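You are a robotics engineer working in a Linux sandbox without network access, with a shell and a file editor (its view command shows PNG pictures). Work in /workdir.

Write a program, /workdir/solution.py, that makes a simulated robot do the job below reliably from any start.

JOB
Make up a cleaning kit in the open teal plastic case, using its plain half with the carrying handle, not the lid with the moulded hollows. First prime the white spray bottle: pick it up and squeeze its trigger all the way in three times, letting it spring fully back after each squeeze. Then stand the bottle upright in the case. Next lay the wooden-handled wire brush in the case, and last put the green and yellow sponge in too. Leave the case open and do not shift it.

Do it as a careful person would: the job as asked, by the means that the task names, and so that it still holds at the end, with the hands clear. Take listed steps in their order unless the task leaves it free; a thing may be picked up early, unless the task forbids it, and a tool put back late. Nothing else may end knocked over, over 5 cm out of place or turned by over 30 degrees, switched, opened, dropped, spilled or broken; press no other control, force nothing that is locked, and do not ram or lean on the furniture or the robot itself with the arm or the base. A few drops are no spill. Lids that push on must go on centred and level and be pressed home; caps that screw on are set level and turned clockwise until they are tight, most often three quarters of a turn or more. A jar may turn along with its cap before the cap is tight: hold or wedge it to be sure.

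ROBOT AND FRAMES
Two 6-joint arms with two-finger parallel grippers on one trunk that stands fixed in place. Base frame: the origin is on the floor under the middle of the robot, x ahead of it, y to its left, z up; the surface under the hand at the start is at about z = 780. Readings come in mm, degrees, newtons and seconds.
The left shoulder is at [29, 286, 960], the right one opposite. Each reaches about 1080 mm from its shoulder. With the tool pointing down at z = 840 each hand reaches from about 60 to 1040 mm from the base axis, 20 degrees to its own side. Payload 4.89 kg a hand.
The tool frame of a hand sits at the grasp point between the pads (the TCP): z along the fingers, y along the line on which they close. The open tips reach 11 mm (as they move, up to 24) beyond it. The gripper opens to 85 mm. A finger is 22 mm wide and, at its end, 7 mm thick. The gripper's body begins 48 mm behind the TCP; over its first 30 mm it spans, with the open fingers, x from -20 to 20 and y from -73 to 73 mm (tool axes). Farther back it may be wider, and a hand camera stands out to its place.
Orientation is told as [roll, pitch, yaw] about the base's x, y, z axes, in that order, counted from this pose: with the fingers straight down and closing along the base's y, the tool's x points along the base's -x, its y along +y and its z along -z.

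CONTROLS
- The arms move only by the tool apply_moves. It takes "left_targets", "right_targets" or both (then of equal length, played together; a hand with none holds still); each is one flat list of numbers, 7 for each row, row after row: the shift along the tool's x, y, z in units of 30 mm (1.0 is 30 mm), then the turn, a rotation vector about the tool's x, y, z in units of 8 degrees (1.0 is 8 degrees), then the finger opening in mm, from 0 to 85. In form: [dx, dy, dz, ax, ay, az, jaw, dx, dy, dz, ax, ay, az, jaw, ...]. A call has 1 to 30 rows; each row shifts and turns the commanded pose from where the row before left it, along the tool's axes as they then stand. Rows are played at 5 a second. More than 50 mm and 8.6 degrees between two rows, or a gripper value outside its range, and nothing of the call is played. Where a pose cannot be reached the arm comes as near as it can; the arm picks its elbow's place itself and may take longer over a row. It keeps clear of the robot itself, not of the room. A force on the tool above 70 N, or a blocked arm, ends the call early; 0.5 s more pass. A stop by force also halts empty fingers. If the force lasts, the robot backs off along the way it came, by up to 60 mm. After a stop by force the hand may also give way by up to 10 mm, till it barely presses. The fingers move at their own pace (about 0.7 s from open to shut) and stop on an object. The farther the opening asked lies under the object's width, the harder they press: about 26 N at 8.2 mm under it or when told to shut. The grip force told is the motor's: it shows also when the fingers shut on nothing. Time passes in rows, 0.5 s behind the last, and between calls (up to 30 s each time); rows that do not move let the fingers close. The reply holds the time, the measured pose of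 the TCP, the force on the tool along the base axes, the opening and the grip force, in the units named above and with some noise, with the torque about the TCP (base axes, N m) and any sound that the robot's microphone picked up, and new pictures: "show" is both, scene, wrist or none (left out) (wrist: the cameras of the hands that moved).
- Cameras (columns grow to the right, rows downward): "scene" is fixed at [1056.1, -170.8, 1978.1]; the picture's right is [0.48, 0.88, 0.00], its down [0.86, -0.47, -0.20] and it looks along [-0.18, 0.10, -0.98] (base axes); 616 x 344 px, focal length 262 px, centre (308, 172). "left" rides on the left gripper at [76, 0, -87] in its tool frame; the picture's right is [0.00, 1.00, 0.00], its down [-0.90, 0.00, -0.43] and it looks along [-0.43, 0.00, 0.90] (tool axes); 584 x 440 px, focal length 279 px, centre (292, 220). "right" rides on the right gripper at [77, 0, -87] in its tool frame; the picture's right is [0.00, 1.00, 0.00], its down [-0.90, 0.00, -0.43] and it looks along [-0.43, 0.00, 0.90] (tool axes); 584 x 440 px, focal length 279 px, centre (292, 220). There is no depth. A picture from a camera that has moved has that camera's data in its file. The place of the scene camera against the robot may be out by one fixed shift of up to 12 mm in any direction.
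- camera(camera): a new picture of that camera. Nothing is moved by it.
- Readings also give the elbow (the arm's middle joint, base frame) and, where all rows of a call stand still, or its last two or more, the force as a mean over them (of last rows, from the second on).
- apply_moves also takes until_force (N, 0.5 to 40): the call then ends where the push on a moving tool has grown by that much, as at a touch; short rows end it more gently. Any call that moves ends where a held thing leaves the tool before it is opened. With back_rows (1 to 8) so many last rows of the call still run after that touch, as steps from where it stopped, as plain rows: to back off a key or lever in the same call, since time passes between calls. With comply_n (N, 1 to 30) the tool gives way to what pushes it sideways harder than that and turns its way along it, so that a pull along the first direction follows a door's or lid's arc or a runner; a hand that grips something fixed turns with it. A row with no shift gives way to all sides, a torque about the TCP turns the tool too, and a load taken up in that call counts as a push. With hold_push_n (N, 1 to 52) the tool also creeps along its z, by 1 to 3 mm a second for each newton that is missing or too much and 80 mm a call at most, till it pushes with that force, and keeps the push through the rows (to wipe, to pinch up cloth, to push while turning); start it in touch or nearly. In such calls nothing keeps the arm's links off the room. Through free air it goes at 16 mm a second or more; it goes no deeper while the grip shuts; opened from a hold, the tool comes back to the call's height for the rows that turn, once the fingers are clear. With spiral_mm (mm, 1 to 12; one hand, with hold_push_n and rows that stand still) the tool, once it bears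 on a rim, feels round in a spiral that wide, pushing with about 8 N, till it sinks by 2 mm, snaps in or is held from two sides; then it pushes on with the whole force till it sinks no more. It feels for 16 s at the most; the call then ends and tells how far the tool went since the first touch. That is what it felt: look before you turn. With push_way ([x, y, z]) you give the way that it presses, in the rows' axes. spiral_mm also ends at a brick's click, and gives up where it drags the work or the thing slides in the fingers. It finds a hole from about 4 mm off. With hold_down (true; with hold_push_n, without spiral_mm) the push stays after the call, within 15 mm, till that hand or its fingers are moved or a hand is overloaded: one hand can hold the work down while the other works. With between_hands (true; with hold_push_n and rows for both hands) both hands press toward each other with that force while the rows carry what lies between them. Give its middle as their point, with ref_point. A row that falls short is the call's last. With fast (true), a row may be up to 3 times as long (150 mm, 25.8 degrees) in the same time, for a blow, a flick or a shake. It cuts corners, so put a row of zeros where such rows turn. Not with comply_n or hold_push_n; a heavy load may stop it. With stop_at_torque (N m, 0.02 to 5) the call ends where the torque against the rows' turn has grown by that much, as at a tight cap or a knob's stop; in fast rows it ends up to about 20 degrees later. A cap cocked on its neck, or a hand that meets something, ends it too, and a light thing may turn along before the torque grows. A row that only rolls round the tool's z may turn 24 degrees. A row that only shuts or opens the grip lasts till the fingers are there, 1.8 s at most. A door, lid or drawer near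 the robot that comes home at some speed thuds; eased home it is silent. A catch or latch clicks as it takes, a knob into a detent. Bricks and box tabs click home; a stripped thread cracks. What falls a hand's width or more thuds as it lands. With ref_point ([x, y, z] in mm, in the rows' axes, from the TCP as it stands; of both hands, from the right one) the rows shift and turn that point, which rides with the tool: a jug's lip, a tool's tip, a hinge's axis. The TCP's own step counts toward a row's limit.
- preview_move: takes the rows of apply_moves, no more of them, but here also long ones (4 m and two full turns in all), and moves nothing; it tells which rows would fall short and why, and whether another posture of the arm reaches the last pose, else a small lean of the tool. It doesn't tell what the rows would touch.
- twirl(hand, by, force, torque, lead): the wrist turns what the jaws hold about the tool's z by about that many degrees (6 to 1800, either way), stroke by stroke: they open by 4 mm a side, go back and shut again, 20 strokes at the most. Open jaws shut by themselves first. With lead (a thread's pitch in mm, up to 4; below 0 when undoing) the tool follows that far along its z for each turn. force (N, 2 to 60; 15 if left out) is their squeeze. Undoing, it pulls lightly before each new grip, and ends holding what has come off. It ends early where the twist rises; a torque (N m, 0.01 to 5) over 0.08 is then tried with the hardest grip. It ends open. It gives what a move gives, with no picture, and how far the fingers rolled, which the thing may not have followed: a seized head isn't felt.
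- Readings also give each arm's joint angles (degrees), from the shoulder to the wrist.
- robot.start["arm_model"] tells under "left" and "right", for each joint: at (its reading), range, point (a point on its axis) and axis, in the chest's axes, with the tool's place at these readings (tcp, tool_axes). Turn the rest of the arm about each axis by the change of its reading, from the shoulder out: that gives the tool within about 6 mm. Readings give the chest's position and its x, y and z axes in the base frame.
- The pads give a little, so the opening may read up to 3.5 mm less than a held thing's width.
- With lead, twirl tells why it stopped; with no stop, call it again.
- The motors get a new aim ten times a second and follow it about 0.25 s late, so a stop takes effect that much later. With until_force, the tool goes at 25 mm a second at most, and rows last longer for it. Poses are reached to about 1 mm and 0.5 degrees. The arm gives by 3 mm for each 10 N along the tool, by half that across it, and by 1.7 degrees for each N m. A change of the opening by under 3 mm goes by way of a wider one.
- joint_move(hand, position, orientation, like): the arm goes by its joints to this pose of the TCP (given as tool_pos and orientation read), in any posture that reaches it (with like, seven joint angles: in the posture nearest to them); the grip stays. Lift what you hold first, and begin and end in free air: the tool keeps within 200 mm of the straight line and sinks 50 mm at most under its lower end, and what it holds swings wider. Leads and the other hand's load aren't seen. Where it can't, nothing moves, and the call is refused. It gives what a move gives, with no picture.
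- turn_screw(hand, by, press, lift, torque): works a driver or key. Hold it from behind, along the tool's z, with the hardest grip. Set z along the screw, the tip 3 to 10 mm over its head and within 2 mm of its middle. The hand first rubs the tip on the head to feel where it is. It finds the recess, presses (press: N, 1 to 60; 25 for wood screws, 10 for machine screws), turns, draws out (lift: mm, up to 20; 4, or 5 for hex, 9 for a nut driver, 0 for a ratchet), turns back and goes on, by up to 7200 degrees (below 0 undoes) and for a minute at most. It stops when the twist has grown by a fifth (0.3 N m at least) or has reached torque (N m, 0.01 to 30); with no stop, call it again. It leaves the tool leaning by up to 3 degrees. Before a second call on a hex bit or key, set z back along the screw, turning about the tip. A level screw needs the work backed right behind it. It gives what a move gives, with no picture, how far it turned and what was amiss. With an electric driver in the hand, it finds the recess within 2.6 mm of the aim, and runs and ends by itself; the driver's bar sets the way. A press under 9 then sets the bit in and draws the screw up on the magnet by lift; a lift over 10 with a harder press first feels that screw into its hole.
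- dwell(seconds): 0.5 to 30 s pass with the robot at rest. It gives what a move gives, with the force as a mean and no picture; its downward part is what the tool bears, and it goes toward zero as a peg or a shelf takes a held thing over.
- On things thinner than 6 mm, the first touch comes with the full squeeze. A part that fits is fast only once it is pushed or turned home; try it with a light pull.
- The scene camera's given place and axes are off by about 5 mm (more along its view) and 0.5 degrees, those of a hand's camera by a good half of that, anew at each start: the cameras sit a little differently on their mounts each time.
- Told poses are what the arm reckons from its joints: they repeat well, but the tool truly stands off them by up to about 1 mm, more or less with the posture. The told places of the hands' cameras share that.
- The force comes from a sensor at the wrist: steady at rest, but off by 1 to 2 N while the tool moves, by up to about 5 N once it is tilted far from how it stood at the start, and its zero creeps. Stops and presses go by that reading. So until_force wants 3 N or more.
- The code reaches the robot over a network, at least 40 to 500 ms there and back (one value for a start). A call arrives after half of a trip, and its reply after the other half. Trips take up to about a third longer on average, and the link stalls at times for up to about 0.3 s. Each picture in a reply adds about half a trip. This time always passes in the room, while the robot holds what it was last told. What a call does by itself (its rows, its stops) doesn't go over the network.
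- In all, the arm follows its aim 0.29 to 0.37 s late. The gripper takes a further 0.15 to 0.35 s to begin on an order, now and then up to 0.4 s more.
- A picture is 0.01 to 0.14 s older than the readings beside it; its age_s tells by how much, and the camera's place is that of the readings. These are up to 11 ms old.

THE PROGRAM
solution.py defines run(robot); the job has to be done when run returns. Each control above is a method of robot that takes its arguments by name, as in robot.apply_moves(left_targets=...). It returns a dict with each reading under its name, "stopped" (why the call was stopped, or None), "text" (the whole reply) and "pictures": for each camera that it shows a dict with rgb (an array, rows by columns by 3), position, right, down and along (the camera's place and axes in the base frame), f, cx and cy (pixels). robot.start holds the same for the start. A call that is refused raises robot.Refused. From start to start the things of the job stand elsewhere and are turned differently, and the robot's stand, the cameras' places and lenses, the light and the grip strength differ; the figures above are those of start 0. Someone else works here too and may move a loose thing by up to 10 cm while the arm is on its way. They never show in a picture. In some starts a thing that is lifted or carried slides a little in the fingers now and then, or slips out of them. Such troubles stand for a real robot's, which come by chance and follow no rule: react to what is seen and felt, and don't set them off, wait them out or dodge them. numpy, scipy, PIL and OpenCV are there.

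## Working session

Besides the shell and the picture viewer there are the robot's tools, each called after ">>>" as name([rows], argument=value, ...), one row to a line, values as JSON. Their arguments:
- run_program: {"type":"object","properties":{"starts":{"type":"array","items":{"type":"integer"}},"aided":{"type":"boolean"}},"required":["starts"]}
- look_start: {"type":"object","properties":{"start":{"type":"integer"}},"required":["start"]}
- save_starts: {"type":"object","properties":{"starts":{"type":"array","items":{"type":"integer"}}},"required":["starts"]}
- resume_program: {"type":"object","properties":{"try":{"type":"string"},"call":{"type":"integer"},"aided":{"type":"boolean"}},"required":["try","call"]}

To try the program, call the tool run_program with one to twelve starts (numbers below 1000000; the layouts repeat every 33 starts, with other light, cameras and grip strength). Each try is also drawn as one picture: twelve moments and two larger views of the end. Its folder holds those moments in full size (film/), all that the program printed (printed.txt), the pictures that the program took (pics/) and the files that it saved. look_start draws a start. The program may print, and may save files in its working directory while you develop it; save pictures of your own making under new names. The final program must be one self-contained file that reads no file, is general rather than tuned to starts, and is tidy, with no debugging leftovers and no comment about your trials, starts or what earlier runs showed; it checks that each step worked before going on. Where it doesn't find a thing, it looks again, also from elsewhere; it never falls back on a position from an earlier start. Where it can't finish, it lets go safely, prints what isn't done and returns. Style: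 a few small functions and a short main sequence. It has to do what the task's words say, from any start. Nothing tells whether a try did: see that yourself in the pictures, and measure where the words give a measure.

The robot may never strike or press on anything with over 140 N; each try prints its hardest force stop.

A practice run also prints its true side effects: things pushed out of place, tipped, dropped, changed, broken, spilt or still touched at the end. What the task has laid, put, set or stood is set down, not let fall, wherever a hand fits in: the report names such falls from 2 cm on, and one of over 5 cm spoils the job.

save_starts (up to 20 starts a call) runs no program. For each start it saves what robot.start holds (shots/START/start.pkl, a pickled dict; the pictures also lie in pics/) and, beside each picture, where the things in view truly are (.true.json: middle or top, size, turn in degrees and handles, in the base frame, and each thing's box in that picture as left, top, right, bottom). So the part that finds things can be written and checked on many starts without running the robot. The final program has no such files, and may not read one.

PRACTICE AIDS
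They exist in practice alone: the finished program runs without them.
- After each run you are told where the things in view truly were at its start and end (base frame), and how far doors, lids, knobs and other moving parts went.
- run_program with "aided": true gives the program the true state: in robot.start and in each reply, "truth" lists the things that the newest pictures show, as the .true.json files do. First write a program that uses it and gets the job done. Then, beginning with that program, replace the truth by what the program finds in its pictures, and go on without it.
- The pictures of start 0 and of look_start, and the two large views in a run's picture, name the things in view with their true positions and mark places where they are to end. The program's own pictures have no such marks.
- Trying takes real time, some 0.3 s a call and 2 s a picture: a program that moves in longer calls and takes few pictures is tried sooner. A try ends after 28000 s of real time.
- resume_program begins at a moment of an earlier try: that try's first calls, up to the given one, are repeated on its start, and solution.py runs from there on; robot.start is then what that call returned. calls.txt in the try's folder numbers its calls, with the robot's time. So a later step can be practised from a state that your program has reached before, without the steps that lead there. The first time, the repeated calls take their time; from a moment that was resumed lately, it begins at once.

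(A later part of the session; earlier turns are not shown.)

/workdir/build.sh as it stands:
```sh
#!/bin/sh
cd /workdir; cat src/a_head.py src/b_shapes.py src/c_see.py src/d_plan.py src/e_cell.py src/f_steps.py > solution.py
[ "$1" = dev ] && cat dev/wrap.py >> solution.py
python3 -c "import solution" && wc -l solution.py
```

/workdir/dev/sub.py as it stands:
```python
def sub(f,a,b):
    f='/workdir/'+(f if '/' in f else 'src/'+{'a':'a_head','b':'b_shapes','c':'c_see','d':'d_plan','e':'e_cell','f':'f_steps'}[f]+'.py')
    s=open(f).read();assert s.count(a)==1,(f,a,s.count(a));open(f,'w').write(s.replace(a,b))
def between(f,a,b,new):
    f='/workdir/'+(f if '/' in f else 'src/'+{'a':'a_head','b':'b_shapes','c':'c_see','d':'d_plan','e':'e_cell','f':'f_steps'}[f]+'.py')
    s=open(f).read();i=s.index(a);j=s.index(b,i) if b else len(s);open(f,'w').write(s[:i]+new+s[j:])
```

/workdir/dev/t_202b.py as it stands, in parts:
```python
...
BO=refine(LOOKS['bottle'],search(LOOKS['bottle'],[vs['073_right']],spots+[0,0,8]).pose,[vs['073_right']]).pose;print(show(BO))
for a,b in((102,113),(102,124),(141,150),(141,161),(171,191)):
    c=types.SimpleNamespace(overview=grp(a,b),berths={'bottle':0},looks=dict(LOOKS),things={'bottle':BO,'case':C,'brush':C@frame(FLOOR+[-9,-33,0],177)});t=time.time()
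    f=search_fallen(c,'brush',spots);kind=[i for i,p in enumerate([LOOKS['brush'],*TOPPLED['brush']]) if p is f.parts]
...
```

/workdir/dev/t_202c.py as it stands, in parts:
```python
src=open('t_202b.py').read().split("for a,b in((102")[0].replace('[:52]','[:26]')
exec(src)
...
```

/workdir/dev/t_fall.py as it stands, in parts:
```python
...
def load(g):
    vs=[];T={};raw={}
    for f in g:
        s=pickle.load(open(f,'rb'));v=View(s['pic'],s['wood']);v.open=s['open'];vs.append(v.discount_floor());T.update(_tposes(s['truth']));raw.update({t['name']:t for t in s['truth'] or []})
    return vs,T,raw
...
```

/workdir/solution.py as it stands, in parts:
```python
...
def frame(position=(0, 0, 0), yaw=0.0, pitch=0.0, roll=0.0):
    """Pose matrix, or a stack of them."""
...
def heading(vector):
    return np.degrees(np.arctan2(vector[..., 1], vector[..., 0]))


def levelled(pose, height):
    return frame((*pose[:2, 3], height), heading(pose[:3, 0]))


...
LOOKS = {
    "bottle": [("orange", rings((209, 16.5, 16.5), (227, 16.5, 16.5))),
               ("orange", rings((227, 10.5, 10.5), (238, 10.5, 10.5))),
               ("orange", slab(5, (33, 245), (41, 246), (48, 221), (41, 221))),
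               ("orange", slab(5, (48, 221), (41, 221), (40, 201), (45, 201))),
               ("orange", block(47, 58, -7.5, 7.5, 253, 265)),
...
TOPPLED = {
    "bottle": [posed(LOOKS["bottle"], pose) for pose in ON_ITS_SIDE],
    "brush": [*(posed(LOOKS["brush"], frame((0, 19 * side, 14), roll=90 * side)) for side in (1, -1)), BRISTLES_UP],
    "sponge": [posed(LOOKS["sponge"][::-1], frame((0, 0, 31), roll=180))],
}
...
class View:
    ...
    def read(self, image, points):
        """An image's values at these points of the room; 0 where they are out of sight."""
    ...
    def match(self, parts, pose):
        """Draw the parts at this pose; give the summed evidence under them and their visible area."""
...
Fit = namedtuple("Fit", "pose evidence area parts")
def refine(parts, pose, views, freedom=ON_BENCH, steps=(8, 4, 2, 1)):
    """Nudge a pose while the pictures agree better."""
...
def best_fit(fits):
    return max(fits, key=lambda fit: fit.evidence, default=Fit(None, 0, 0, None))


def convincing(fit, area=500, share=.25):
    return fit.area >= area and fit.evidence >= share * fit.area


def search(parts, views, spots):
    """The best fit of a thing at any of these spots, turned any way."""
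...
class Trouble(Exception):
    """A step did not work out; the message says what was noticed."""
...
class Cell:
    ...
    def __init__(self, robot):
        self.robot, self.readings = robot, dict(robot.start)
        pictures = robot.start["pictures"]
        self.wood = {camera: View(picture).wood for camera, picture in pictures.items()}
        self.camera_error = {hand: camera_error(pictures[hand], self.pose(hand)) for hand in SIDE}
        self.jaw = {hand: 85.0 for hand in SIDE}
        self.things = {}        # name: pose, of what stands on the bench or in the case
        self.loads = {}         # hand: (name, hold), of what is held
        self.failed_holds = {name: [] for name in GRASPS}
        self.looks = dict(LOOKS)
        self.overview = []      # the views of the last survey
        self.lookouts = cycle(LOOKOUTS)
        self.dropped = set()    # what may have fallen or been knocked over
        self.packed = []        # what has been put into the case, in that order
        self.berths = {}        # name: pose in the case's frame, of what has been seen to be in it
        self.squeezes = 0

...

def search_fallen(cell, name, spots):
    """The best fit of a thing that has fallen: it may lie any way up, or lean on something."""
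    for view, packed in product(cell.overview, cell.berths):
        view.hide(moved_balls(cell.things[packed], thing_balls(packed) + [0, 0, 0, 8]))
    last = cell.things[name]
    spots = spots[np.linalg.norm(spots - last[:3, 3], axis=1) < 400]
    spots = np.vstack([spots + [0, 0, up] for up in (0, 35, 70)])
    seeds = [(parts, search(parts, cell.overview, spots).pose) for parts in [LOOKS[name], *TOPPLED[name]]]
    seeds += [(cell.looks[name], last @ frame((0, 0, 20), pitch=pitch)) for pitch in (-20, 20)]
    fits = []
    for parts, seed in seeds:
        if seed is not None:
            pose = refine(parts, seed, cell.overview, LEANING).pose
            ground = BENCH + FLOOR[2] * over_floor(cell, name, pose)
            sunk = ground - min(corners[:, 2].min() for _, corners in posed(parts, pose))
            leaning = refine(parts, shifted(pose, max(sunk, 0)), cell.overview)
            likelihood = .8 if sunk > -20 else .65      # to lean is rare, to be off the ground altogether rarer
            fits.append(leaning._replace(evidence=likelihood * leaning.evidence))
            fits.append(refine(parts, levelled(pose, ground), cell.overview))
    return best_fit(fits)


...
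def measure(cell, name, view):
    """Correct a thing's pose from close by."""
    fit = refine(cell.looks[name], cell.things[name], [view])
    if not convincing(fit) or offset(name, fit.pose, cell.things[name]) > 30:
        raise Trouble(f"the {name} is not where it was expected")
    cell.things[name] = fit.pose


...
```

View /workdir/view/a.png

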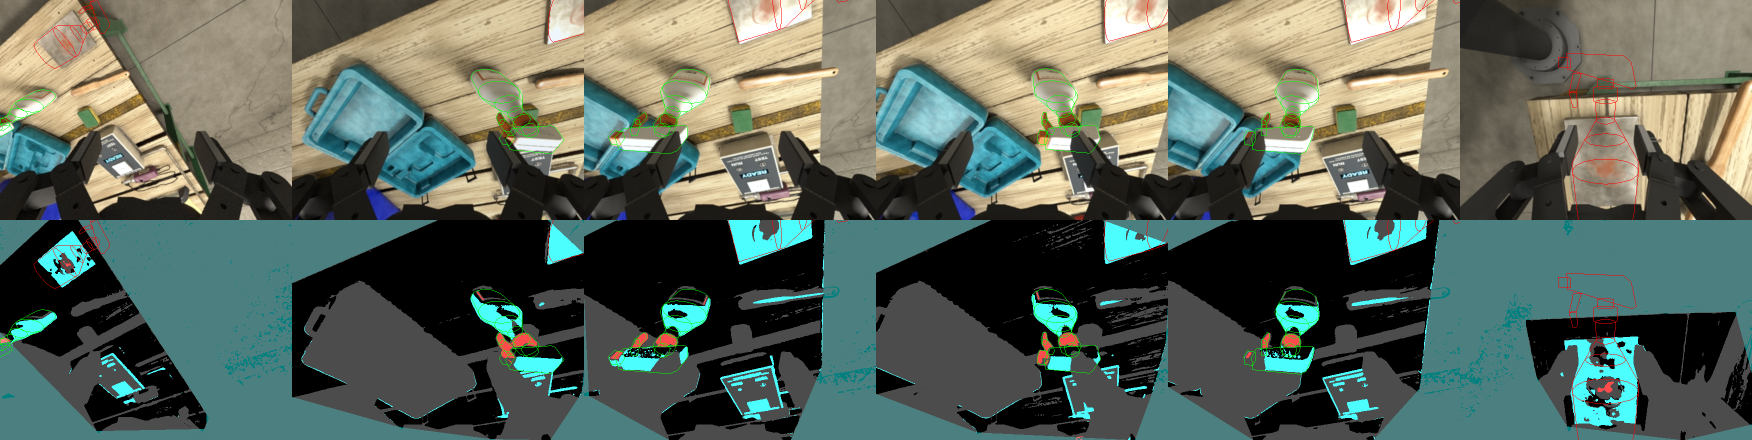

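```bash
cd /workdir/dev; python3 - <<'E'
from sub import *
sub('f','''def search_fallen(cell, name, spots):''','''def merit_of_fit(cell, fit):
    """A fit counts only if the thing's most telling part shows, and for less where a close look has found nothing."""
    glimpses = [Fit(fit.pose, *view.match(fit.parts[:1], fit.pose), fit.parts) for view in cell.overview]
    refuted = sum((np.abs(fit.pose - pose) < [.3, .3, .3, 25]).all() for pose in cell.refuted)
    return fit.evidence * any(convincing(glimpse, 100) for glimpse in glimpses) * .7 ** refuted


def search_fallen(cell, name, spots):''')
sub('f','''            fits.append(refine(parts, levelled(pose, ground), cell.overview))
    return best_fit(fits)
''','''            fits.append(refine(parts, levelled(pose, ground), cell.overview))
    return max(fits, key=lambda fit: merit_of_fit(cell, fit))
''')
sub('f','''> 30:
        raise Trouble(f"the {name} is not where it was expected")''','''> 30:
        cell.refuted.append(cell.things[name])
        raise Trouble(f"the {name} is not where it was expected")''')
sub('e','''        self.packed = []  ''','''        self.refuted = []       # poses at which a close look did not show the thing
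        self.packed = []  ''')
E
cd ..; ./build.sh; awk 'length>120' solution.py; cd dev
cat > t_217c.py <<'E'
from t_217 import *
V={v.name:v for v in vs}
def grp(a,b):return [v for n,v in V.items() if a<=int(n[:3])<=b]
for a,b in((36,48),(36,60)):
    c=types.SimpleNamespace(overview=grp(a,b),berths={},refuted=[],looks=dict(LOOKS),things={'case':C,'bottle':B})
    g=search_fallen(c,'bottle',spots)
    print([i for i,p in enumerate([LOOKS['bottle'],*TOPPLED['bottle']]) if p is g.parts],g.pose[:3,3],heading(g.pose[:3,0]).round(),round(g.evidence),round(g.evidence/g.area,2),merit_of_fit(c,g))
    for p in(frame((550.8,-26.8,780),133),):print('decoy',[np.round(v.match(TOPPLED['bottle'][0][:1],p)).tolist() for v in c.overview])
E
cat > t_first.py <<'E'
# does the first part show for the fits that were right in earlier tries?
exec(open('t_fall.py').read().split("if __name__")[0])
import re
for f in sorted(glob.glob('/workdir/runs/0[23]*/log.txt'))[::-1]:
    L=open(f).read().split('\n');last=0;seen=set()
    for l in L:
        if m:=re.search(r'snap (\d+) ',l):last=int(m[1])
        if m:=re.search(r'FALLEN (\w+)~(\d) q(\S+) a\S+ at \[(.*?)\] yaw (\S+) p(\S+) \| true \[(.*?)\]',l):
            name,k=m[1],int(m[2]);at=np.array(m[4].split(),float);tr=np.array(m[7].split(','),float)
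            if np.abs(at-tr).max()>14 or (name,k) in seen or (k==0 and name!='bottle'):continue
            seen.add((name,k));parts=[LOOKS[name],*TOPPLED[name]][k];P=np.vstack([p[1] for p in parts])
            pose=frame(at,float(m[5]),float(m[6]))@frame(-(P.min(0)+P.max(0))/2)
            fs=[g for n in range(last-5,last+1) for g in glob.glob(f[:-7]+f'snap_{n:03d}_*')]
            if not fs:continue
            vs=load(fs)[0];r=[v.match(parts[:1],pose) for v in vs]
            print(f.split('/')[3],name,k,m[3],'best',max([round(e/a,2) for e,a in r if a>=100],default=None),flush=True)
E
timeout 100 python3 t_first.py > /tmp/f.txt 2>&1 &
python3 t_217c.py; wait; cat /tmp/f.txt
```

```text
1201 solution.py
[0] [738.4 -64.1 780.4] -76.0 11062 0.25 0.0
decoy [[-897.0, 1149.0], [-358.0, 894.0], [-127.0, 219.0], [0.0, 0.0], [0.0, 0.0], [0.0, 0.0]]
[0] [738.3 -65.2 780. ] -74.0 21376 0.25 0.0
decoy [[-897.0, 1149.0], [-358.0, 894.0], [-127.0, 219.0], [0.0, 0.0], [0.0, 0.0], [0.0, 0.0], [0.0, 0.0], [0.0, 0.0], [-131.0, 219.0], [0.0, 0.0], [0.0, 0.0]]
037_start184 bottle 0 0.67 best 0.56
037_start182 bottle 0 0.59 best 0.56
037_start176 bottle 0 0.73 best 0.31
037_start176 brush 3 0.64 best 0.97
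037_start172 bottle 0 0.65 best 0.75
036_start176 bottle 0 0.61 best 0.83
029_start137 bottle 2 0.64 best 0.52
028_start134 bottle 1 0.59 best 0.84
027_start146 bottle 1 0.57 best 0.91
027_start146 bottle 0 0.71 best 0.64
026_start139 bottle 1 0.52 best 0.78
025_start153 bottle 0 0.67 best 0.58
025_start153 bottle 1 0.53 best 0.91
025_start146 bottle 0 0.82 best 0.42
025_start146 bottle 1 0.46 best 0.9
025_start139 bottle 1 0.38 best 0.7
025_start137 bottle 0 0.66 best 0.98
025_start137 bottle 2 0.57 best 0.4
025_start134 bottle 1 0.49 best 0.9
024_start152 bottle 0 0.71 best 0.59
024_start152 brush 2 0.61 best 0.66
024_start152 brush 3 0.55 best 0.99
024_start145 brush 1 0.64 best 0.67
024_start145 brush 3 0.56 best 0.98
024_start141 bottle 0 0.29 best 0.26
024_start141 brush 1 0.51 best 1.0
024_start141 brush 3 0.56 best 0.95
024_start138 brush 1 0.67 best 0.97
024_start130 bottle 0 0.70 best 0.64
024_start130 brush 2 0.55 best 0.9
```

```bash
cd /workdir; ls runs/044_start213/film; python3 - <<'E'
import cv2,numpy as np,glob
t=[]
for n in (212,213,214,215,216,218,219,220,221,235,239):
    fs=sorted(glob.glob(f'runs/044_start{n}/pics/*_right.png'));im=cv2.resize(cv2.imread(fs[-1]),(438,330));cv2.putText(im,str(n),(5,25),0,.8,(0,0,255),2);t.append(im)
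t.append(t[0]*0)
cv2.imwrite('view/b.png',np.vstack([np.hstack(t[i:i+4]) for i in(0,4,8)]))
E
```

```text
00_0s.png
01_39s.png
02_67s.png
03_122s.png
04_155s.png
05_214s.png
06_276s.png
07_359s.png
08_447s.png
09_593s.png
10_692s.png
11_818s.png
```

View /workdir/view/b.png

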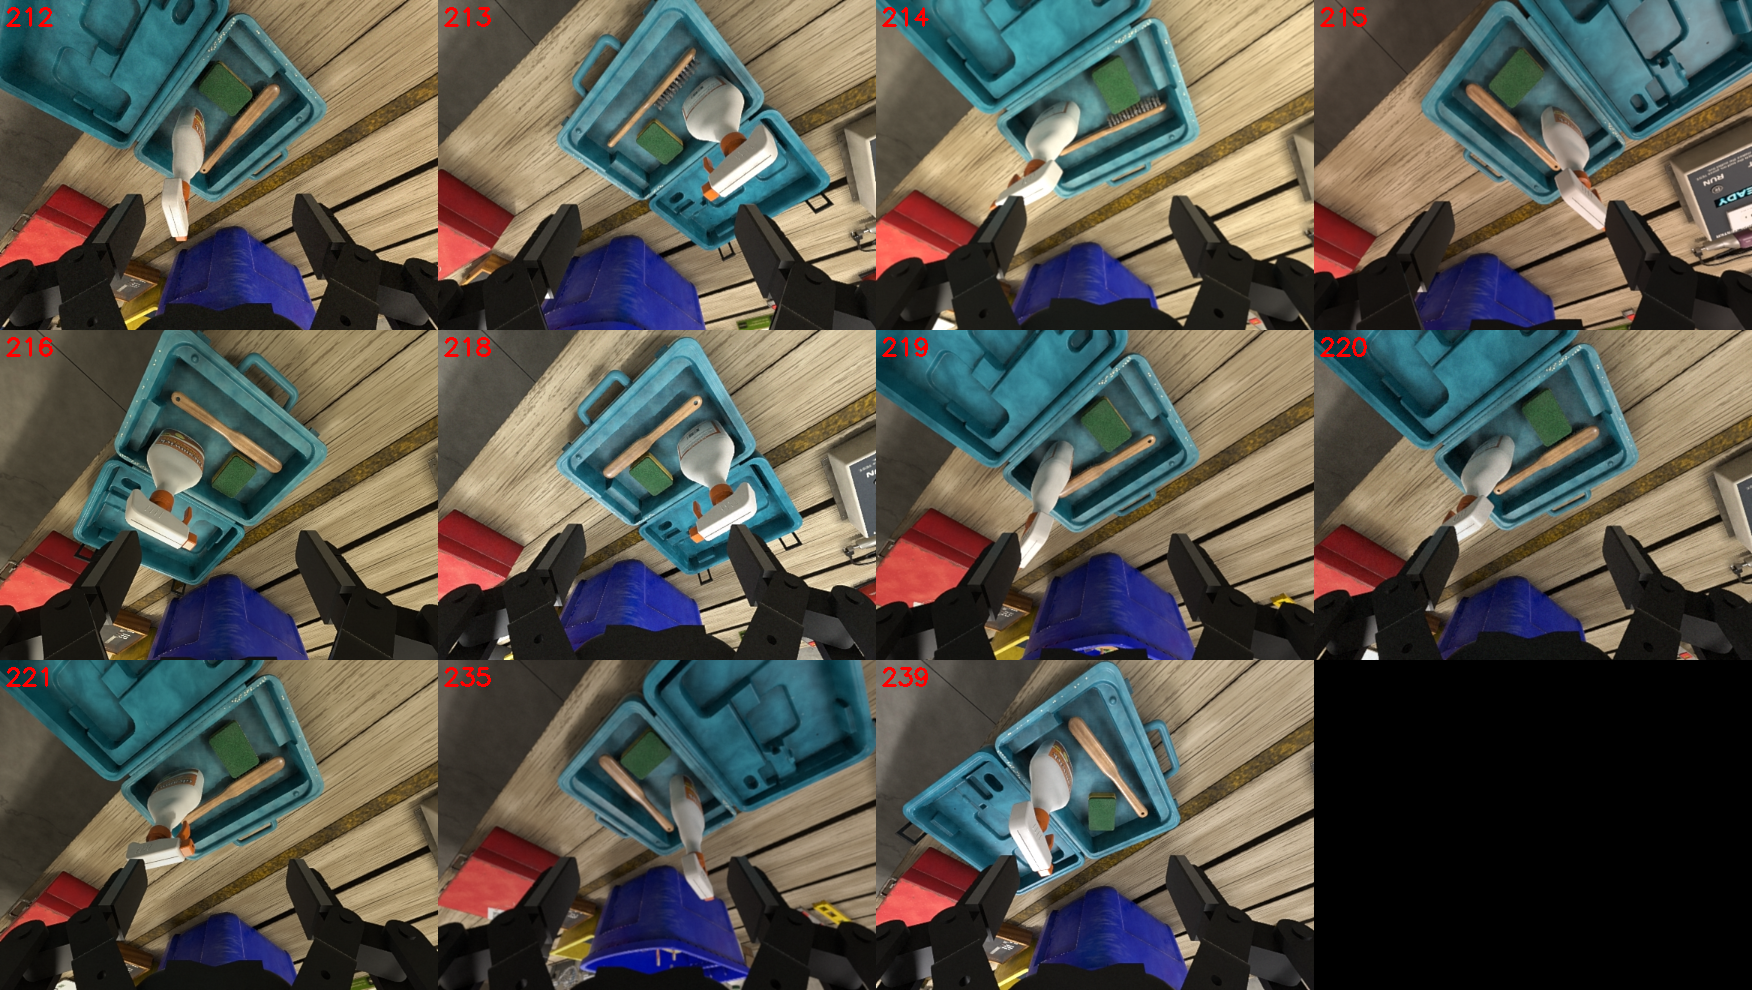

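```bash
cd /workdir/dev; python3 - <<'E'
from sub import *
between('f','def merit_of_fit','def search_fallen','''def credit(cell, fit):
    """A fit counts for less if the thing's most telling part shows nowhere, or if a close look has found nothing."""
    glimpses = [Fit(fit.pose, *view.match(fit.parts[:1], fit.pose), fit.parts) for view in cell.overview]
    shows = any(convincing(glimpse, 100, -.1) for glimpse in glimpses)
    refuted = sum((np.abs(fit.pose - pose) < [.3, .3, .3, 25]).all() for pose in cell.refuted)
    return fit.evidence * (1 if shows else .4) * .7 ** refuted


''')
sub('f','merit_of_fit(cell, fit))','credit(cell, fit))')
s=open('t_217c.py').read().replace('merit_of_fit','credit').replace("    for p in(frame","    print('true',[np.round(v.match(g.parts[:1],g.pose)).tolist() for v in c.overview])\n    for p in(frame")
open('t_217c.py','w').write(s)
s=open('t_202b.py').read().replace("berths={'bottle':0},","berths={'bottle':0},refuted=[],").replace("((102,113),(102,124),(141,150),(141,161),(171,191))","((102,113),(141,150))")
open('t_202b.py','w').write(s)
E
cd ..; ./build.sh; awk 'length>120' solution.py; cd dev; python3 t_202b.py | grep -v '^    ' > /tmp/f.txt 2>&1 &
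cd /workdir/dev; python3 t_217c.py; wait; cat /tmp/f.txt
```

```text
1202 solution.py
[0] [739.  -65.7 780. ] -76.0 13815 0.31 13814.80029630661
true [[-74.0, 1164.0], [41.0, 1119.0], [-155.0, 342.0], [0.0, 0.0], [323.0, 4968.0], [983.0, 4239.0]]
decoy [[-897.0, 1149.0], [-358.0, 894.0], [-127.0, 219.0], [0.0, 0.0], [0.0, 0.0], [0.0, 0.0]]
[0] [739.1 -65.6 780. ] -75.0 26747 0.31 26746.800580501556
true [[-81.0, 1170.0], [41.0, 1113.0], [-157.0, 342.0], [0.0, 0.0], [326.0, 4989.0], [982.0, 4224.0], [-218.0, 1293.0], [-67.0, 1524.0], [-157.0, 342.0], [372.0, 4611.0], [358.0, 4467.0]]
decoy [[-897.0, 1149.0], [-358.0, 894.0], [-127.0, 219.0], [0.0, 0.0], [0.0, 0.0], [0.0, 0.0], [0.0, 0.0], [0.0, 0.0], [-131.0, 219.0], [0.0, 0.0], [0.0, 0.0]]
[51.3 55.9  0. ] yaw 2.3 pitch -0.0
102 113 [0] [-39.1 -37.6  24.7] yaw 176.5 pitch -21.8 3943 0.37 | true [-39.3 -36.5  17.9] yaw 176.1 pitch -22.4 5019 0.47 8s
141 150 [0] [-31.9 -33.9  26.5] yaw 179.9 pitch -18.1 3522 0.33 | true [-39.9 -35.4  19.3] yaw 176.1 pitch -22.8 4531 0.43 8s
```

```bash
cd /workdir; cp solution.py dev/sol_045.py; rm -rf dev/src_045; cp -r src dev/src_045; python3 -m pyflakes solution.py 2>&1 | head; python3 -c "import solution"; grep -n "open(\|pickle\|/workdir\|truth" solution.py
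```

```text
python3.13: No module named pyflakes
```

>>> run_program(starts=[217,222,223,224,225,226])

```text
start 217: the program ran to its end; ended at 313 s after 113 calls; force stops 0; side effects: none; picture: runs/045_start217/film.png
truly, at the start (base frame, mm): spray bottle middle [701.0, -41.0, 915.0], turned 87.0 degrees; spray bottle trigger middle [698.0, -78.0, 1005.0], turned to -0.0 degrees (shut 0.0, open 20.0); teal tool case top [1055.0, -346.0, 788.0], turned -21.0 degrees; wire brush middle [611.0, 168.0, 800.0], turned -55.0 degrees; sponge middle [799.0, 134.0, 796.0]; tool case middle [1044.0, -379.0, 816.0], turned -18.0 degrees; steel surface plate middle [488.0, 35.0, 786.0], turned -45.0 degrees
truly, at the end (base frame, mm): spray bottle middle [1072.0, -413.0, 923.0], turned 162.0 degrees; spray bottle trigger middle [1107.0, -425.0, 1013.0], turned to -0.0 degrees (shut 0.0, open 20.0); teal tool case top [1055.0, -346.0, 788.0], turned -21.0 degrees; wire brush middle [1055.0, -318.0, 808.0], turned -18.0 degrees; sponge middle [958.0, -367.0, 804.0]; tool case middle [1044.0, -379.0, 816.0], turned -18.0 degrees
truly, parts that move: spray bottle trigger turns from 0 (shut) to 20 (open) degrees: -0 at the start, -0 to 20 on the way, -0 at the end; outer tool case latch turns from 0 (shut) to 100 (open) degrees: 17 at the start, 17 to 17 on the way, 17 at the end; tester run key slides from 0 (shut) to 2 (open) mm: -0 at the start, -0 to -0 on the way, -0 at the end; tester test key slides from 0 (shut) to 2 (open) mm: -0 at the start, -0 to -0 on the way, -0 at the end; tool case lid turns from 0 (shut) to 175 (open) degrees: 175 at the start, 175 to 175 on the way, 175 at the end; carton bottom flap turns from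 -100 (shut) to 30 (open) degrees: 0.1 at the start, 0.1 to 0.1 on the way, 0.1 at the end; carton end flap turns from -70 (shut) to 40 (open) degrees: -0.1 at the start, -0.1 to -0.1 on the way, -0.1 at the end; inner tool case latch turns from 0 (shut) to 100 (open) degrees: 17 at the start, 17 to 17 on the way, 17 at the end
The bottle is primed and the kit is packed.

start 222: the program ran to its end; ended at 411 s after 153 calls; force stops 0; side effects: none; picture: runs/045_start222/film.png
truly, at the start (base frame, mm): spray bottle middle [708.0, 39.0, 915.0], turned 110.0 degrees; spray bottle trigger middle [721.0, 4.0, 1005.0], turned to -0.0 degrees (shut 0.0, open 20.0); teal tool case top [986.0, -264.0, 788.0], turned -103.0 degrees; wire brush middle [770.0, 354.0, 800.0], turned 49.0 degrees; sponge middle [764.0, 170.0, 796.0]; tool case middle [951.0, -259.0, 816.0], turned -100.0 degrees; tester test key middle [885.0, 322.0, 852.0], slid to -0.0 (shut 0.0, open 2.0); steel surface plate middle [453.0, 71.0, 786.0], turned -45.0 degrees; tester run key middle [951.0, 255.0, 852.0], slid to -0.0 (shut 0.0, open 2.0)
truly, at the end (base frame, mm): spray bottle middle [1014.0, -199.0, 923.0], turned -174.0 degrees; spray bottle trigger middle [1051.0, -195.0, 1013.0], turned to -0.0 degrees (shut 0.0, open 20.0); teal tool case top [986.0, -264.0, 788.0], turned -103.0 degrees; wire brush middle [929.0, -257.0, 806.0], turned 88.0 degrees; sponge middle [1011.0, -296.0, 804.0]; tool case middle [951.0, -259.0, 816.0], turned -100.0 degrees
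truly, parts that move: spray bottle trigger turns from 0 (shut) to 20 (open) degrees: -0 at the start, -0 to 20 on the way, -0 at the end; tester test key slides from 0 (shut) to 2 (open) mm: -0 at the start, -0 to -0 on the way, -0 at the end; tester run key slides from 0 (shut) to 2 (open) mm: -0 at the start, -0 to -0 on the way, -0 at the end; tool case lid turns from 0 (shut) to 175 (open) degrees: 175 at the start, 175 to 175 on the way, 175 at the end; outer tool case latch turns from 0 (shut) to 100 (open) degrees: 17 at the start, 17 to 17 on the way, 17 at the end; inner tool case latch turns from 0 (shut) to 100 (open) degrees: 17 at the start, 17 to 17 on the way, 17 at the end
Setback: the brush is no longer between the fingers.
Setback: the brush is no longer between the fingers.
The bottle is primed and the kit is packed.

start 223: the program ran to its end; ended at 281 s after 108 calls; force stops 0; side effects: none; picture: runs/045_start223/film.png
truly, at the start (base frame, mm): spray bottle middle [809.0, 23.0, 915.0], turned 40.0 degrees; teal tool case top [914.0, -233.0, 788.0], turned -143.0 degrees; wire brush middle [598.0, 348.0, 800.0], turned 44.0 degrees; sponge middle [764.0, 170.0, 796.0]; tool case middle [892.0, -206.0, 816.0], turned -140.0 degrees; steel surface plate middle [453.0, 71.0, 786.0], turned -45.0 degrees
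truly, at the end (base frame, mm): spray bottle middle [991.0, -204.0, 923.0], turned -155.0 degrees; spray bottle trigger middle [1024.0, -189.0, 1013.0], turned to -0.0 degrees (shut 0.0, open 20.0); teal tool case top [914.0, -233.0, 788.0], turned -143.0 degrees; wire brush middle [891.0, -193.0, 808.0], turned 43.0 degrees; sponge middle [890.0, -300.0, 804.0]; tool case middle [892.0, -206.0, 816.0], turned -140.0 degrees
truly, parts that move: spray bottle trigger turns from 0 (shut) to 20 (open) degrees: -0 at the start, -0 to 20 on the way, -0 at the end; tester run key slides from 0 (shut) to 2 (open) mm: -0 at the start, -0 to -0 on the way, -0 at the end; tester test key slides from 0 (shut) to 2 (open) mm: -0 at the start, -0 to -0 on the way, -0 at the end; tool case lid turns from 0 (shut) to 175 (open) degrees: 175 at the start, 175 to 175 on the way, 175 at the end; outer tool case latch turns from 0 (shut) to 100 (open) degrees: 17 at the start, 17 to 17 on the way, 17 at the end; inner tool case latch turns from 0 (shut) to 100 (open) degrees: 17 at the start, 17 to 17 on the way, 17 at the end
The bottle is primed and the kit is packed.

start 224: the program ran to its end; ended at 248 s after 99 calls; force stops 0; side effects: none; picture: runs/045_start224/film.png
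truly, at the start (base frame, mm): spray bottle middle [846.0, 30.0, 915.0], turned 142.0 degrees; spray bottle trigger middle [875.0, 8.0, 1005.0], turned to -0.0 degrees (shut 0.0, open 20.0); teal tool case top [1005.0, -354.0, 788.0], turned -122.0 degrees; wire brush middle [608.0, 103.0, 800.0], turned -39.0 degrees; sponge middle [764.0, 170.0, 796.0]; tool case middle [975.0, -338.0, 816.0], turned -119.0 degrees; steel surface plate middle [453.0, 71.0, 786.0], turned -45.0 degrees
truly, at the end (base frame, mm): spray bottle middle [1071.0, -284.0, 923.0], turned 167.0 degrees; spray bottle trigger middle [1107.0, -293.0, 1013.0], turned to -0.0 degrees (shut 0.0, open 20.0); teal tool case top [1005.0, -354.0, 788.0], turned -122.0 degrees; wire brush middle [964.0, -323.0, 808.0], turned 69.0 degrees; sponge middle [1018.0, -409.0, 804.0]; tool case middle [975.0, -338.0, 816.0], turned -119.0 degrees
truly, parts that move: spray bottle trigger turns from 0 (shut) to 20 (open) degrees: -0 at the start, -0 to 20 on the way, -0 at the end; tester run key slides from 0 (shut) to 2 (open) mm: -0 at the start, -0 to -0 on the way, -0 at the end; tester test key slides from 0 (shut) to 2 (open) mm: -0 at the start, -0 to -0 on the way, -0 at the end; tool case lid turns from 0 (shut) to 175 (open) degrees: 175 at the start, 175 to 175 on the way, 175 at the end; outer tool case latch turns from 0 (shut) to 100 (open) degrees: 17 at the start, 17 to 17 on the way, 17 at the end; carton end flap turns from -70 (shut) to 40 (open) degrees: -0.1 at the start, -0.1 to -0.1 on the way, -0.1 at the end; carton top flap turns from -60 (shut) to 65 (open) degrees: 0 at the start, 0 to 0 on the way, 0 at the end; inner tool case latch turns from 0 (shut) to 100 (open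) degrees: 17 at the start, 17 to 17 on the way, 17 at the end
The bottle is primed and the kit is packed.

start 225: the program ran to its end; ended at 389 s after 135 calls; force stops 0; side effects: none; picture: runs/045_start225/film.png
truly, at the start (base frame, mm): spray bottle middle [803.0, 144.0, 915.0], turned 37.0 degrees; spray bottle trigger middle [773.0, 122.0, 1005.0], turned to -0.0 degrees (shut 0.0, open 20.0); teal tool case top [909.0, -218.0, 788.0], turned -135.0 degrees; wire brush middle [641.0, 151.0, 800.0], turned -38.0 degrees; sponge middle [728.0, 205.0, 796.0]; tool case middle [883.0, -195.0, 816.0], turned -131.0 degrees; steel surface plate middle [417.0, 106.0, 786.0], turned -45.0 degrees
truly, at the end (base frame, mm): spray bottle middle [915.0, -285.0, 923.0], turned -132.0 degrees; spray bottle trigger middle [939.0, -258.0, 1013.0], turned to -0.0 degrees (shut 0.0, open 20.0); teal tool case top [909.0, -218.0, 788.0], turned -135.0 degrees; wire brush middle [861.0, -205.0, 808.0], turned -136.0 degrees; sponge middle [988.0, -181.0, 804.0]; tool case middle [883.0, -195.0, 816.0], turned -131.0 degrees
truly, parts that move: spray bottle trigger turns from 0 (shut) to 20 (open) degrees: -0 at the start, -0 to 20 on the way, -0 at the end; tester run key slides from 0 (shut) to 2 (open) mm: -0 at the start, -0 to -0 on the way, -0 at the end; tester test key slides from 0 (shut) to 2 (open) mm: -0 at the start, -0 to -0 on the way, -0 at the end; tool case lid turns from 0 (shut) to 175 (open) degrees: 175 at the start, 175 to 175 on the way, 175 at the end; inner tool case latch turns from 0 (shut) to 100 (open) degrees: 17 at the start, 17 to 17 on the way, 17 at the end; outer tool case latch turns from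 0 (shut) to 100 (open) degrees: 17 at the start, 17 to 17 on the way, 17 at the end
The bottle is primed and the kit is packed.

start 226: the program ran to its end; ended at 573 s after 181 calls; force stops 0; side effects: none; picture: runs/045_start226/film.png
truly, at the start (base frame, mm): spray bottle middle [749.0, -147.0, 915.0], turned -134.0 degrees; spray bottle trigger middle [775.0, -121.0, 1005.0], turned to -0.0 degrees (shut 0.0, open 20.0); teal tool case top [973.0, -419.0, 788.0], turned -157.0 degrees; wire brush middle [777.0, 351.0, 800.0], turned -98.0 degrees; sponge middle [764.0, 99.0, 796.0]; tool case middle [957.0, -388.0, 816.0], turned -154.0 degrees; tester test key middle [885.0, 251.0, 852.0], slid to -0.0 (shut 0.0, open 2.0); steel surface plate middle [453.0, 0.0, 786.0], turned -45.0 degrees; tester run key middle [951.0, 185.0, 852.0], slid to -0.0 (shut 0.0, open 2.0)
truly, at the end (base frame, mm): spray bottle middle [1062.0, -423.0, 923.0], turned -169.0 degrees; teal tool case top [973.0, -419.0, 788.0], turned -157.0 degrees; wire brush middle [956.0, -385.0, 802.0], turned -155.0 degrees; sponge middle [933.0, -477.0, 804.0]; tool case middle [957.0, -388.0, 816.0], turned -154.0 degrees
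truly, parts that move: spray bottle trigger turns from 0 (shut) to 20 (open) degrees: -0 at the start, -0 to 20 on the way, -0 at the end; tester test key slides from 0 (shut) to 2 (open) mm: -0 at the start, -0 to -0 on the way, -0 at the end; tester run key slides from 0 (shut) to 2 (open) mm: -0 at the start, -0 to -0 on the way, -0 at the end; tool case lid turns from 0 (shut) to 175 (open) degrees: 175 at the start, 175 to 175 on the way, 175 at the end; outer tool case latch turns from 0 (shut) to 100 (open) degrees: 17 at the start, 17 to 17 on the way, 17 at the end; inner tool case latch turns from 0 (shut) to 100 (open) degrees: 17 at the start, 17 to 17 on the way, 17 at the end; grinder switch slides from 0 (shut) to 12 (open) mm: 0 at the start, 0 to 0 on the way, 0 at the end; grinder collet turns from 0 (shut) to 360 (open) degrees: 0 at the start, 0 to 0 on the way, 0 at the end
Setback: the bottle is no longer between the fingers.
Setback: the bottle is no longer between the fingers.
Setback: the brush is no longer between the fingers.
The bottle is primed and the kit is packed.
```

>>> run_program(starts=[227,228,229,230,231])

```text
start 227: the program ran to its end; ended at 946 s after 334 calls; force stops 0; side effects: none; picture: runs/046_start227/film.png
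truly, at the start (base frame, mm): spray bottle middle [772.0, -33.0, 915.0], turned -136.0 degrees; teal tool case top [1000.0, -329.0, 788.0], turned 156.0 degrees; wire brush middle [672.0, 336.0, 800.0], turned -143.0 degrees; sponge middle [799.0, 135.0, 796.0]; tool case middle [1012.0, -297.0, 816.0], turned 159.0 degrees; steel surface plate middle [488.0, 36.0, 786.0], turned -45.0 degrees; inner tool case latch middle [745.0, -642.0, 894.0], turned to 17.0 degrees (shut 0.0, open 100.0)
truly, at the end (base frame, mm): spray bottle middle [1031.0, -396.0, 923.0], turned 159.0 degrees; spray bottle trigger middle [1065.0, -409.0, 1013.0], turned to -0.0 degrees (shut 0.0, open 20.0); teal tool case top [1000.0, -329.0, 788.0], turned 156.0 degrees; wire brush middle [1004.0, -256.0, 808.0], turned 158.0 degrees; sponge middle [799.0, 135.0, 796.0]; tool case middle [1012.0, -297.0, 816.0], turned 159.0 degrees
truly, parts that move: inner tool case latch turns from 0 (shut) to 100 (open) degrees: 17 at the start, 17 to 17 on the way, 17 at the end; spray bottle trigger turns from 0 (shut) to 20 (open) degrees: -0 at the start, -0 to 20 on the way, -0 at the end; tool case lid turns from 0 (shut) to 175 (open) degrees: 175 at the start, 175 to 175 on the way, 175 at the end; tester run key slides from 0 (shut) to 2 (open) mm: -0 at the start, -0 to -0 on the way, -0 at the end; tester test key slides from 0 (shut) to 2 (open) mm: -0 at the start, -0 to -0 on the way, -0 at the end; outer tool case latch turns from 0 (shut) to 100 (open) degrees: 17 at the start, 17 to 17 on the way, 17 at the end
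Setback: the brush is no longer between the fingers.
Setback: no room to get the brush into the case.
Setback: no room to get the brush into the case.
Setback: no room to get the brush into the case.
Setback: no room to get the brush into the case.
Setback: no room to get the brush into the case.
Setback: no room to get the brush into the case.
Setback: no room to get the brush into the case.
Setback: no room to get the brush into the case.
Setback: no room to get the brush into the case.
Setback: no room to get the brush into the case.
Setback: no room to get the brush into the case.
Setback: no room to get the brush into the case.
Setback: no room to get the brush into the case.
Setback: no room to get the brush into the case.
Setback: no room to get the brush into the case.
Setback: no room to get the brush into the case.
Setback: no room to get the brush into the case.
Setback: no room to get the brush into the case.
Setback: no room to get the brush into the case.
Not finished: 3 of 3 squeezes made; not packed: brush, sponge.

start 228: the program ran to its end; ended at 285 s after 108 calls; force stops 0; side effects: none; picture: runs/046_start228/film.png
truly, at the start (base frame, mm): spray bottle middle [1008.0, 141.0, 915.0], turned 25.0 degrees; spray bottle trigger middle [975.0, 126.0, 1005.0], turned to -0.0 degrees (shut 0.0, open 20.0); teal tool case top [882.0, -235.0, 788.0], turned -76.0 degrees; wire brush middle [595.0, 237.0, 800.0], turned -165.0 degrees; sponge middle [728.0, 134.0, 796.0]; tool case middle [849.0, -245.0, 816.0], turned -73.0 degrees; steel surface plate middle [417.0, 35.0, 786.0], turned -45.0 degrees; tester test key middle [849.0, 286.0, 852.0], slid to -0.0 (shut 0.0, open 2.0)
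truly, at the end (base frame, mm): spray bottle middle [927.0, -300.0, 923.0], turned -163.0 degrees; spray bottle trigger middle [962.0, -289.0, 1013.0], turned to -0.0 degrees (shut 0.0, open 20.0); teal tool case top [882.0, -235.0, 788.0], turned -76.0 degrees; wire brush middle [830.0, -236.0, 808.0], turned -80.0 degrees; sponge middle [900.0, -193.0, 804.0]; tool case middle [849.0, -245.0, 816.0], turned -73.0 degrees
truly, parts that move: spray bottle trigger turns from 0 (shut) to 20 (open) degrees: -0 at the start, -0 to 20 on the way, -0 at the end; tester test key slides from 0 (shut) to 2 (open) mm: -0 at the start, -0 to -0 on the way, -0 at the end; tester run key slides from 0 (shut) to 2 (open) mm: -0 at the start, -0 to -0 on the way, -0 at the end; outer tool case latch turns from 0 (shut) to 100 (open) degrees: 17 at the start, 17 to 17 on the way, 17 at the end; grinder collet turns from 0 (shut) to 360 (open) degrees: 0 at the start, 0 to 0 on the way, 0 at the end; tool case lid turns from 0 (shut) to 175 (open) degrees: 175 at the start, 175 to 175 on the way, 175 at the end; grinder switch slides from 0 (shut) to 12 (open) mm: 0 at the start, 0 to 0 on the way, 0 at the end; inner tool case latch turns from 0 (shut) to 100 (open) degrees: 17 at the start, 17 to 17 on the way, 17 at the end
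The bottle is primed and the kit is packed.

start 229: the program ran to its end; ended at 253 s after 89 calls; force stops 0; side effects: none; picture: runs/046_start229/film.png
truly, at the start (base frame, mm): spray bottle middle [831.0, 26.0, 915.0], turned -138.0 degrees; spray bottle trigger middle [858.0, 50.0, 1005.0], turned to -0.0 degrees (shut 0.0, open 20.0); teal tool case top [921.0, -365.0, 788.0], turned -103.0 degrees; wire brush middle [703.0, 301.0, 800.0], turned -134.0 degrees; sponge middle [728.0, 134.0, 796.0]; tool case middle [887.0, -360.0, 816.0], turned -100.0 degrees; steel surface plate middle [417.0, 35.0, 786.0], turned -45.0 degrees; tester test key middle [849.0, 286.0, 852.0], slid to -0.0 (shut 0.0, open 2.0)
truly, at the end (base frame, mm): spray bottle middle [930.0, -446.0, 923.0], turned -174.0 degrees; spray bottle trigger middle [966.0, -442.0, 1013.0], turned to -0.0 degrees (shut 0.0, open 20.0); teal tool case top [921.0, -365.0, 788.0], turned -103.0 degrees; wire brush middle [874.0, -347.0, 808.0], turned 72.0 degrees; sponge middle [968.0, -321.0, 804.0]; tool case middle [887.0, -360.0, 816.0], turned -100.0 degrees
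truly, parts that move: spray bottle trigger turns from 0 (shut) to 20 (open) degrees: -0 at the start, -0 to 20 on the way, -0 at the end; tester test key slides from 0 (shut) to 2 (open) mm: -0 at the start, -0 to -0 on the way, -0 at the end; tester run key slides from 0 (shut) to 2 (open) mm: -0 at the start, -0 to -0 on the way, -0 at the end; tool case lid turns from 0 (shut) to 175 (open) degrees: 175 at the start, 175 to 175 on the way, 175 at the end; inner tool case latch turns from 0 (shut) to 100 (open) degrees: 17 at the start, 17 to 17 on the way, 17 at the end; outer tool case latch turns from 0 (shut) to 100 (open) degrees: 17 at the start, 17 to 17 on the way, 17 at the end; grinder switch slides from 0 (shut) to 12 (open) mm: 0 at the start, 0 to 0 on the way, 0 at the end
The bottle is primed and the kit is packed.

start 230: the program ran to its end; ended at 278 s after 104 calls; force stops 0; side effects: none; picture: runs/046_start230/film.png
truly, at the start (base frame, mm): spray bottle middle [662.0, 77.0, 915.0], turned -101.0 degrees; spray bottle trigger middle [669.0, 113.0, 1005.0], turned to -0.0 degrees (shut 0.0, open 20.0); teal tool case top [894.0, -249.0, 788.0], turned -52.0 degrees; wire brush middle [660.0, 404.0, 800.0], turned -164.0 degrees; sponge middle [728.0, 205.0, 796.0]; tool case middle [868.0, -272.0, 816.0], turned -49.0 degrees; steel surface plate middle [417.0, 106.0, 786.0], turned -45.0 degrees
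truly, at the end (base frame, mm): spray bottle middle [867.0, -165.0, 923.0], turned 146.0 degrees; spray bottle trigger middle [898.0, -185.0, 1013.0], turned to -0.0 degrees (shut 0.0, open 20.0); teal tool case top [894.0, -249.0, 788.0], turned -52.0 degrees; wire brush middle [860.0, -267.0, 808.0], turned -48.0 degrees; sponge middle [960.0, -266.0, 804.0]; tool case middle [868.0, -272.0, 816.0], turned -49.0 degrees
truly, parts that move: spray bottle trigger turns from 0 (shut) to 20 (open) degrees: -0 at the start, -0 to 20 on the way, -0 at the end; tester run key slides from 0 (shut) to 2 (open) mm: -0 at the start, -0 to -0 on the way, -0 at the end; tester test key slides from 0 (shut) to 2 (open) mm: -0 at the start, -0 to -0 on the way, -0 at the end; tool case lid turns from 0 (shut) to 175 (open) degrees: 175 at the start, 175 to 175 on the way, 175 at the end; outer tool case latch turns from 0 (shut) to 100 (open) degrees: 17 at the start, 17 to 17 on the way, 17 at the end
The bottle is primed and the kit is packed.

start 231: the program ran to its end; ended at 238 s after 90 calls; force stops 0; side effects: none; picture: runs/046_start231/film.png
truly, at the start (base frame, mm): spray bottle middle [738.0, -5.0, 915.0], turned -156.0 degrees; teal tool case top [969.0, -407.0, 788.0], turned -19.0 degrees; wire brush middle [705.0, 332.0, 800.0], turned 27.0 degrees; sponge middle [728.0, 135.0, 796.0]; tool case middle [959.0, -441.0, 816.0], turned -16.0 degrees; steel surface plate middle [417.0, 36.0, 786.0], turned -45.0 degrees; tester test key middle [849.0, 287.0, 852.0], slid to -0.0 (shut 0.0, open 2.0)
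truly, at the end (base frame, mm): spray bottle middle [1031.0, -387.0, 923.0], turned 179.0 degrees; spray bottle trigger middle [1068.0, -388.0, 1013.0], turned to -0.0 degrees (shut 0.0, open 20.0); teal tool case top [969.0, -407.0, 788.0], turned -19.0 degrees; wire brush middle [954.0, -441.0, 808.0], turned -16.0 degrees; sponge middle [902.0, -349.0, 804.0]; tool case middle [959.0, -441.0, 816.0], turned -16.0 degrees
truly, parts that move: tester test key slides from 0 (shut) to 2 (open) mm: -0 at the start, -0 to -0 on the way, -0 at the end; spray bottle trigger turns from 0 (shut) to 20 (open) degrees: -0 at the start, -0 to 20 on the way, -0 at the end; outer tool case latch turns from 0 (shut) to 100 (open) degrees: 17 at the start, 17 to 17 on the way, 17 at the end; tester run key slides from 0 (shut) to 2 (open) mm: -0 at the start, -0 to -0 on the way, -0 at the end; tool case lid turns from 0 (shut) to 175 (open) degrees: 175 at the start, 175 to 175 on the way, 175 at the end; carton end flap turns from -70 (shut) to 40 (open) degrees: -0.1 at the start, -0.1 to -0.1 on the way, -0.1 at the end; carton bottom flap turns from -100 (shut) to 30 (open) degrees: 0.1 at the start, 0.1 to 0.1 on the way, 0.1 at the end; carton top flap turns from -60 (shut) to 65 (open) degrees: 0 at the start, 0 to 0 on the way, 0 at the end
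The bottle is primed and the kit is packed.
```

```bash
cd /workdir; cmp solution.py dev/sol_045.py && cmp solution.py runs/046_start231/solution.py && echo same; python3 - <<'E'
import cv2,numpy as np,glob
t=[]
for r in ['045_start%d'%n for n in (217,222,223,224,225,226)]+['046_start%d'%n for n in range(227,232)]:
    fs=sorted(glob.glob(f'runs/{r}/pics/*_right.png'));im=cv2.resize(cv2.imread(fs[-1]),(438,330));cv2.putText(im,r[-3:],(5,25),0,.8,(0,0,255),2);t.append(im)
t.append(t[0]*0)
cv2.imwrite('view/b.png',np.vstack([np.hstack(t[i:i+4]) for i in(0,4,8)]))
E
ls runs/046_start227/pics | grep png | head -30 | tr '\n' ' '
```

```text
same
000_left.png 000_right.png 000_scene.png 004_left.png 005_right.png 006_scene.png 008_right.png 012_right.png 022_left.png 033_left.png 044_left.png 056_left.png 067_right.png 071_right.png 075_right.png 091_left.png 092_right.png 093_scene.png 095_right.png 099_right.png 101_right.png 107_left.png 108_right.png 109_scene.png 111_right.png 114_right.png 117_right.png 123_left.png 124_right.png 125_scene.png 
```

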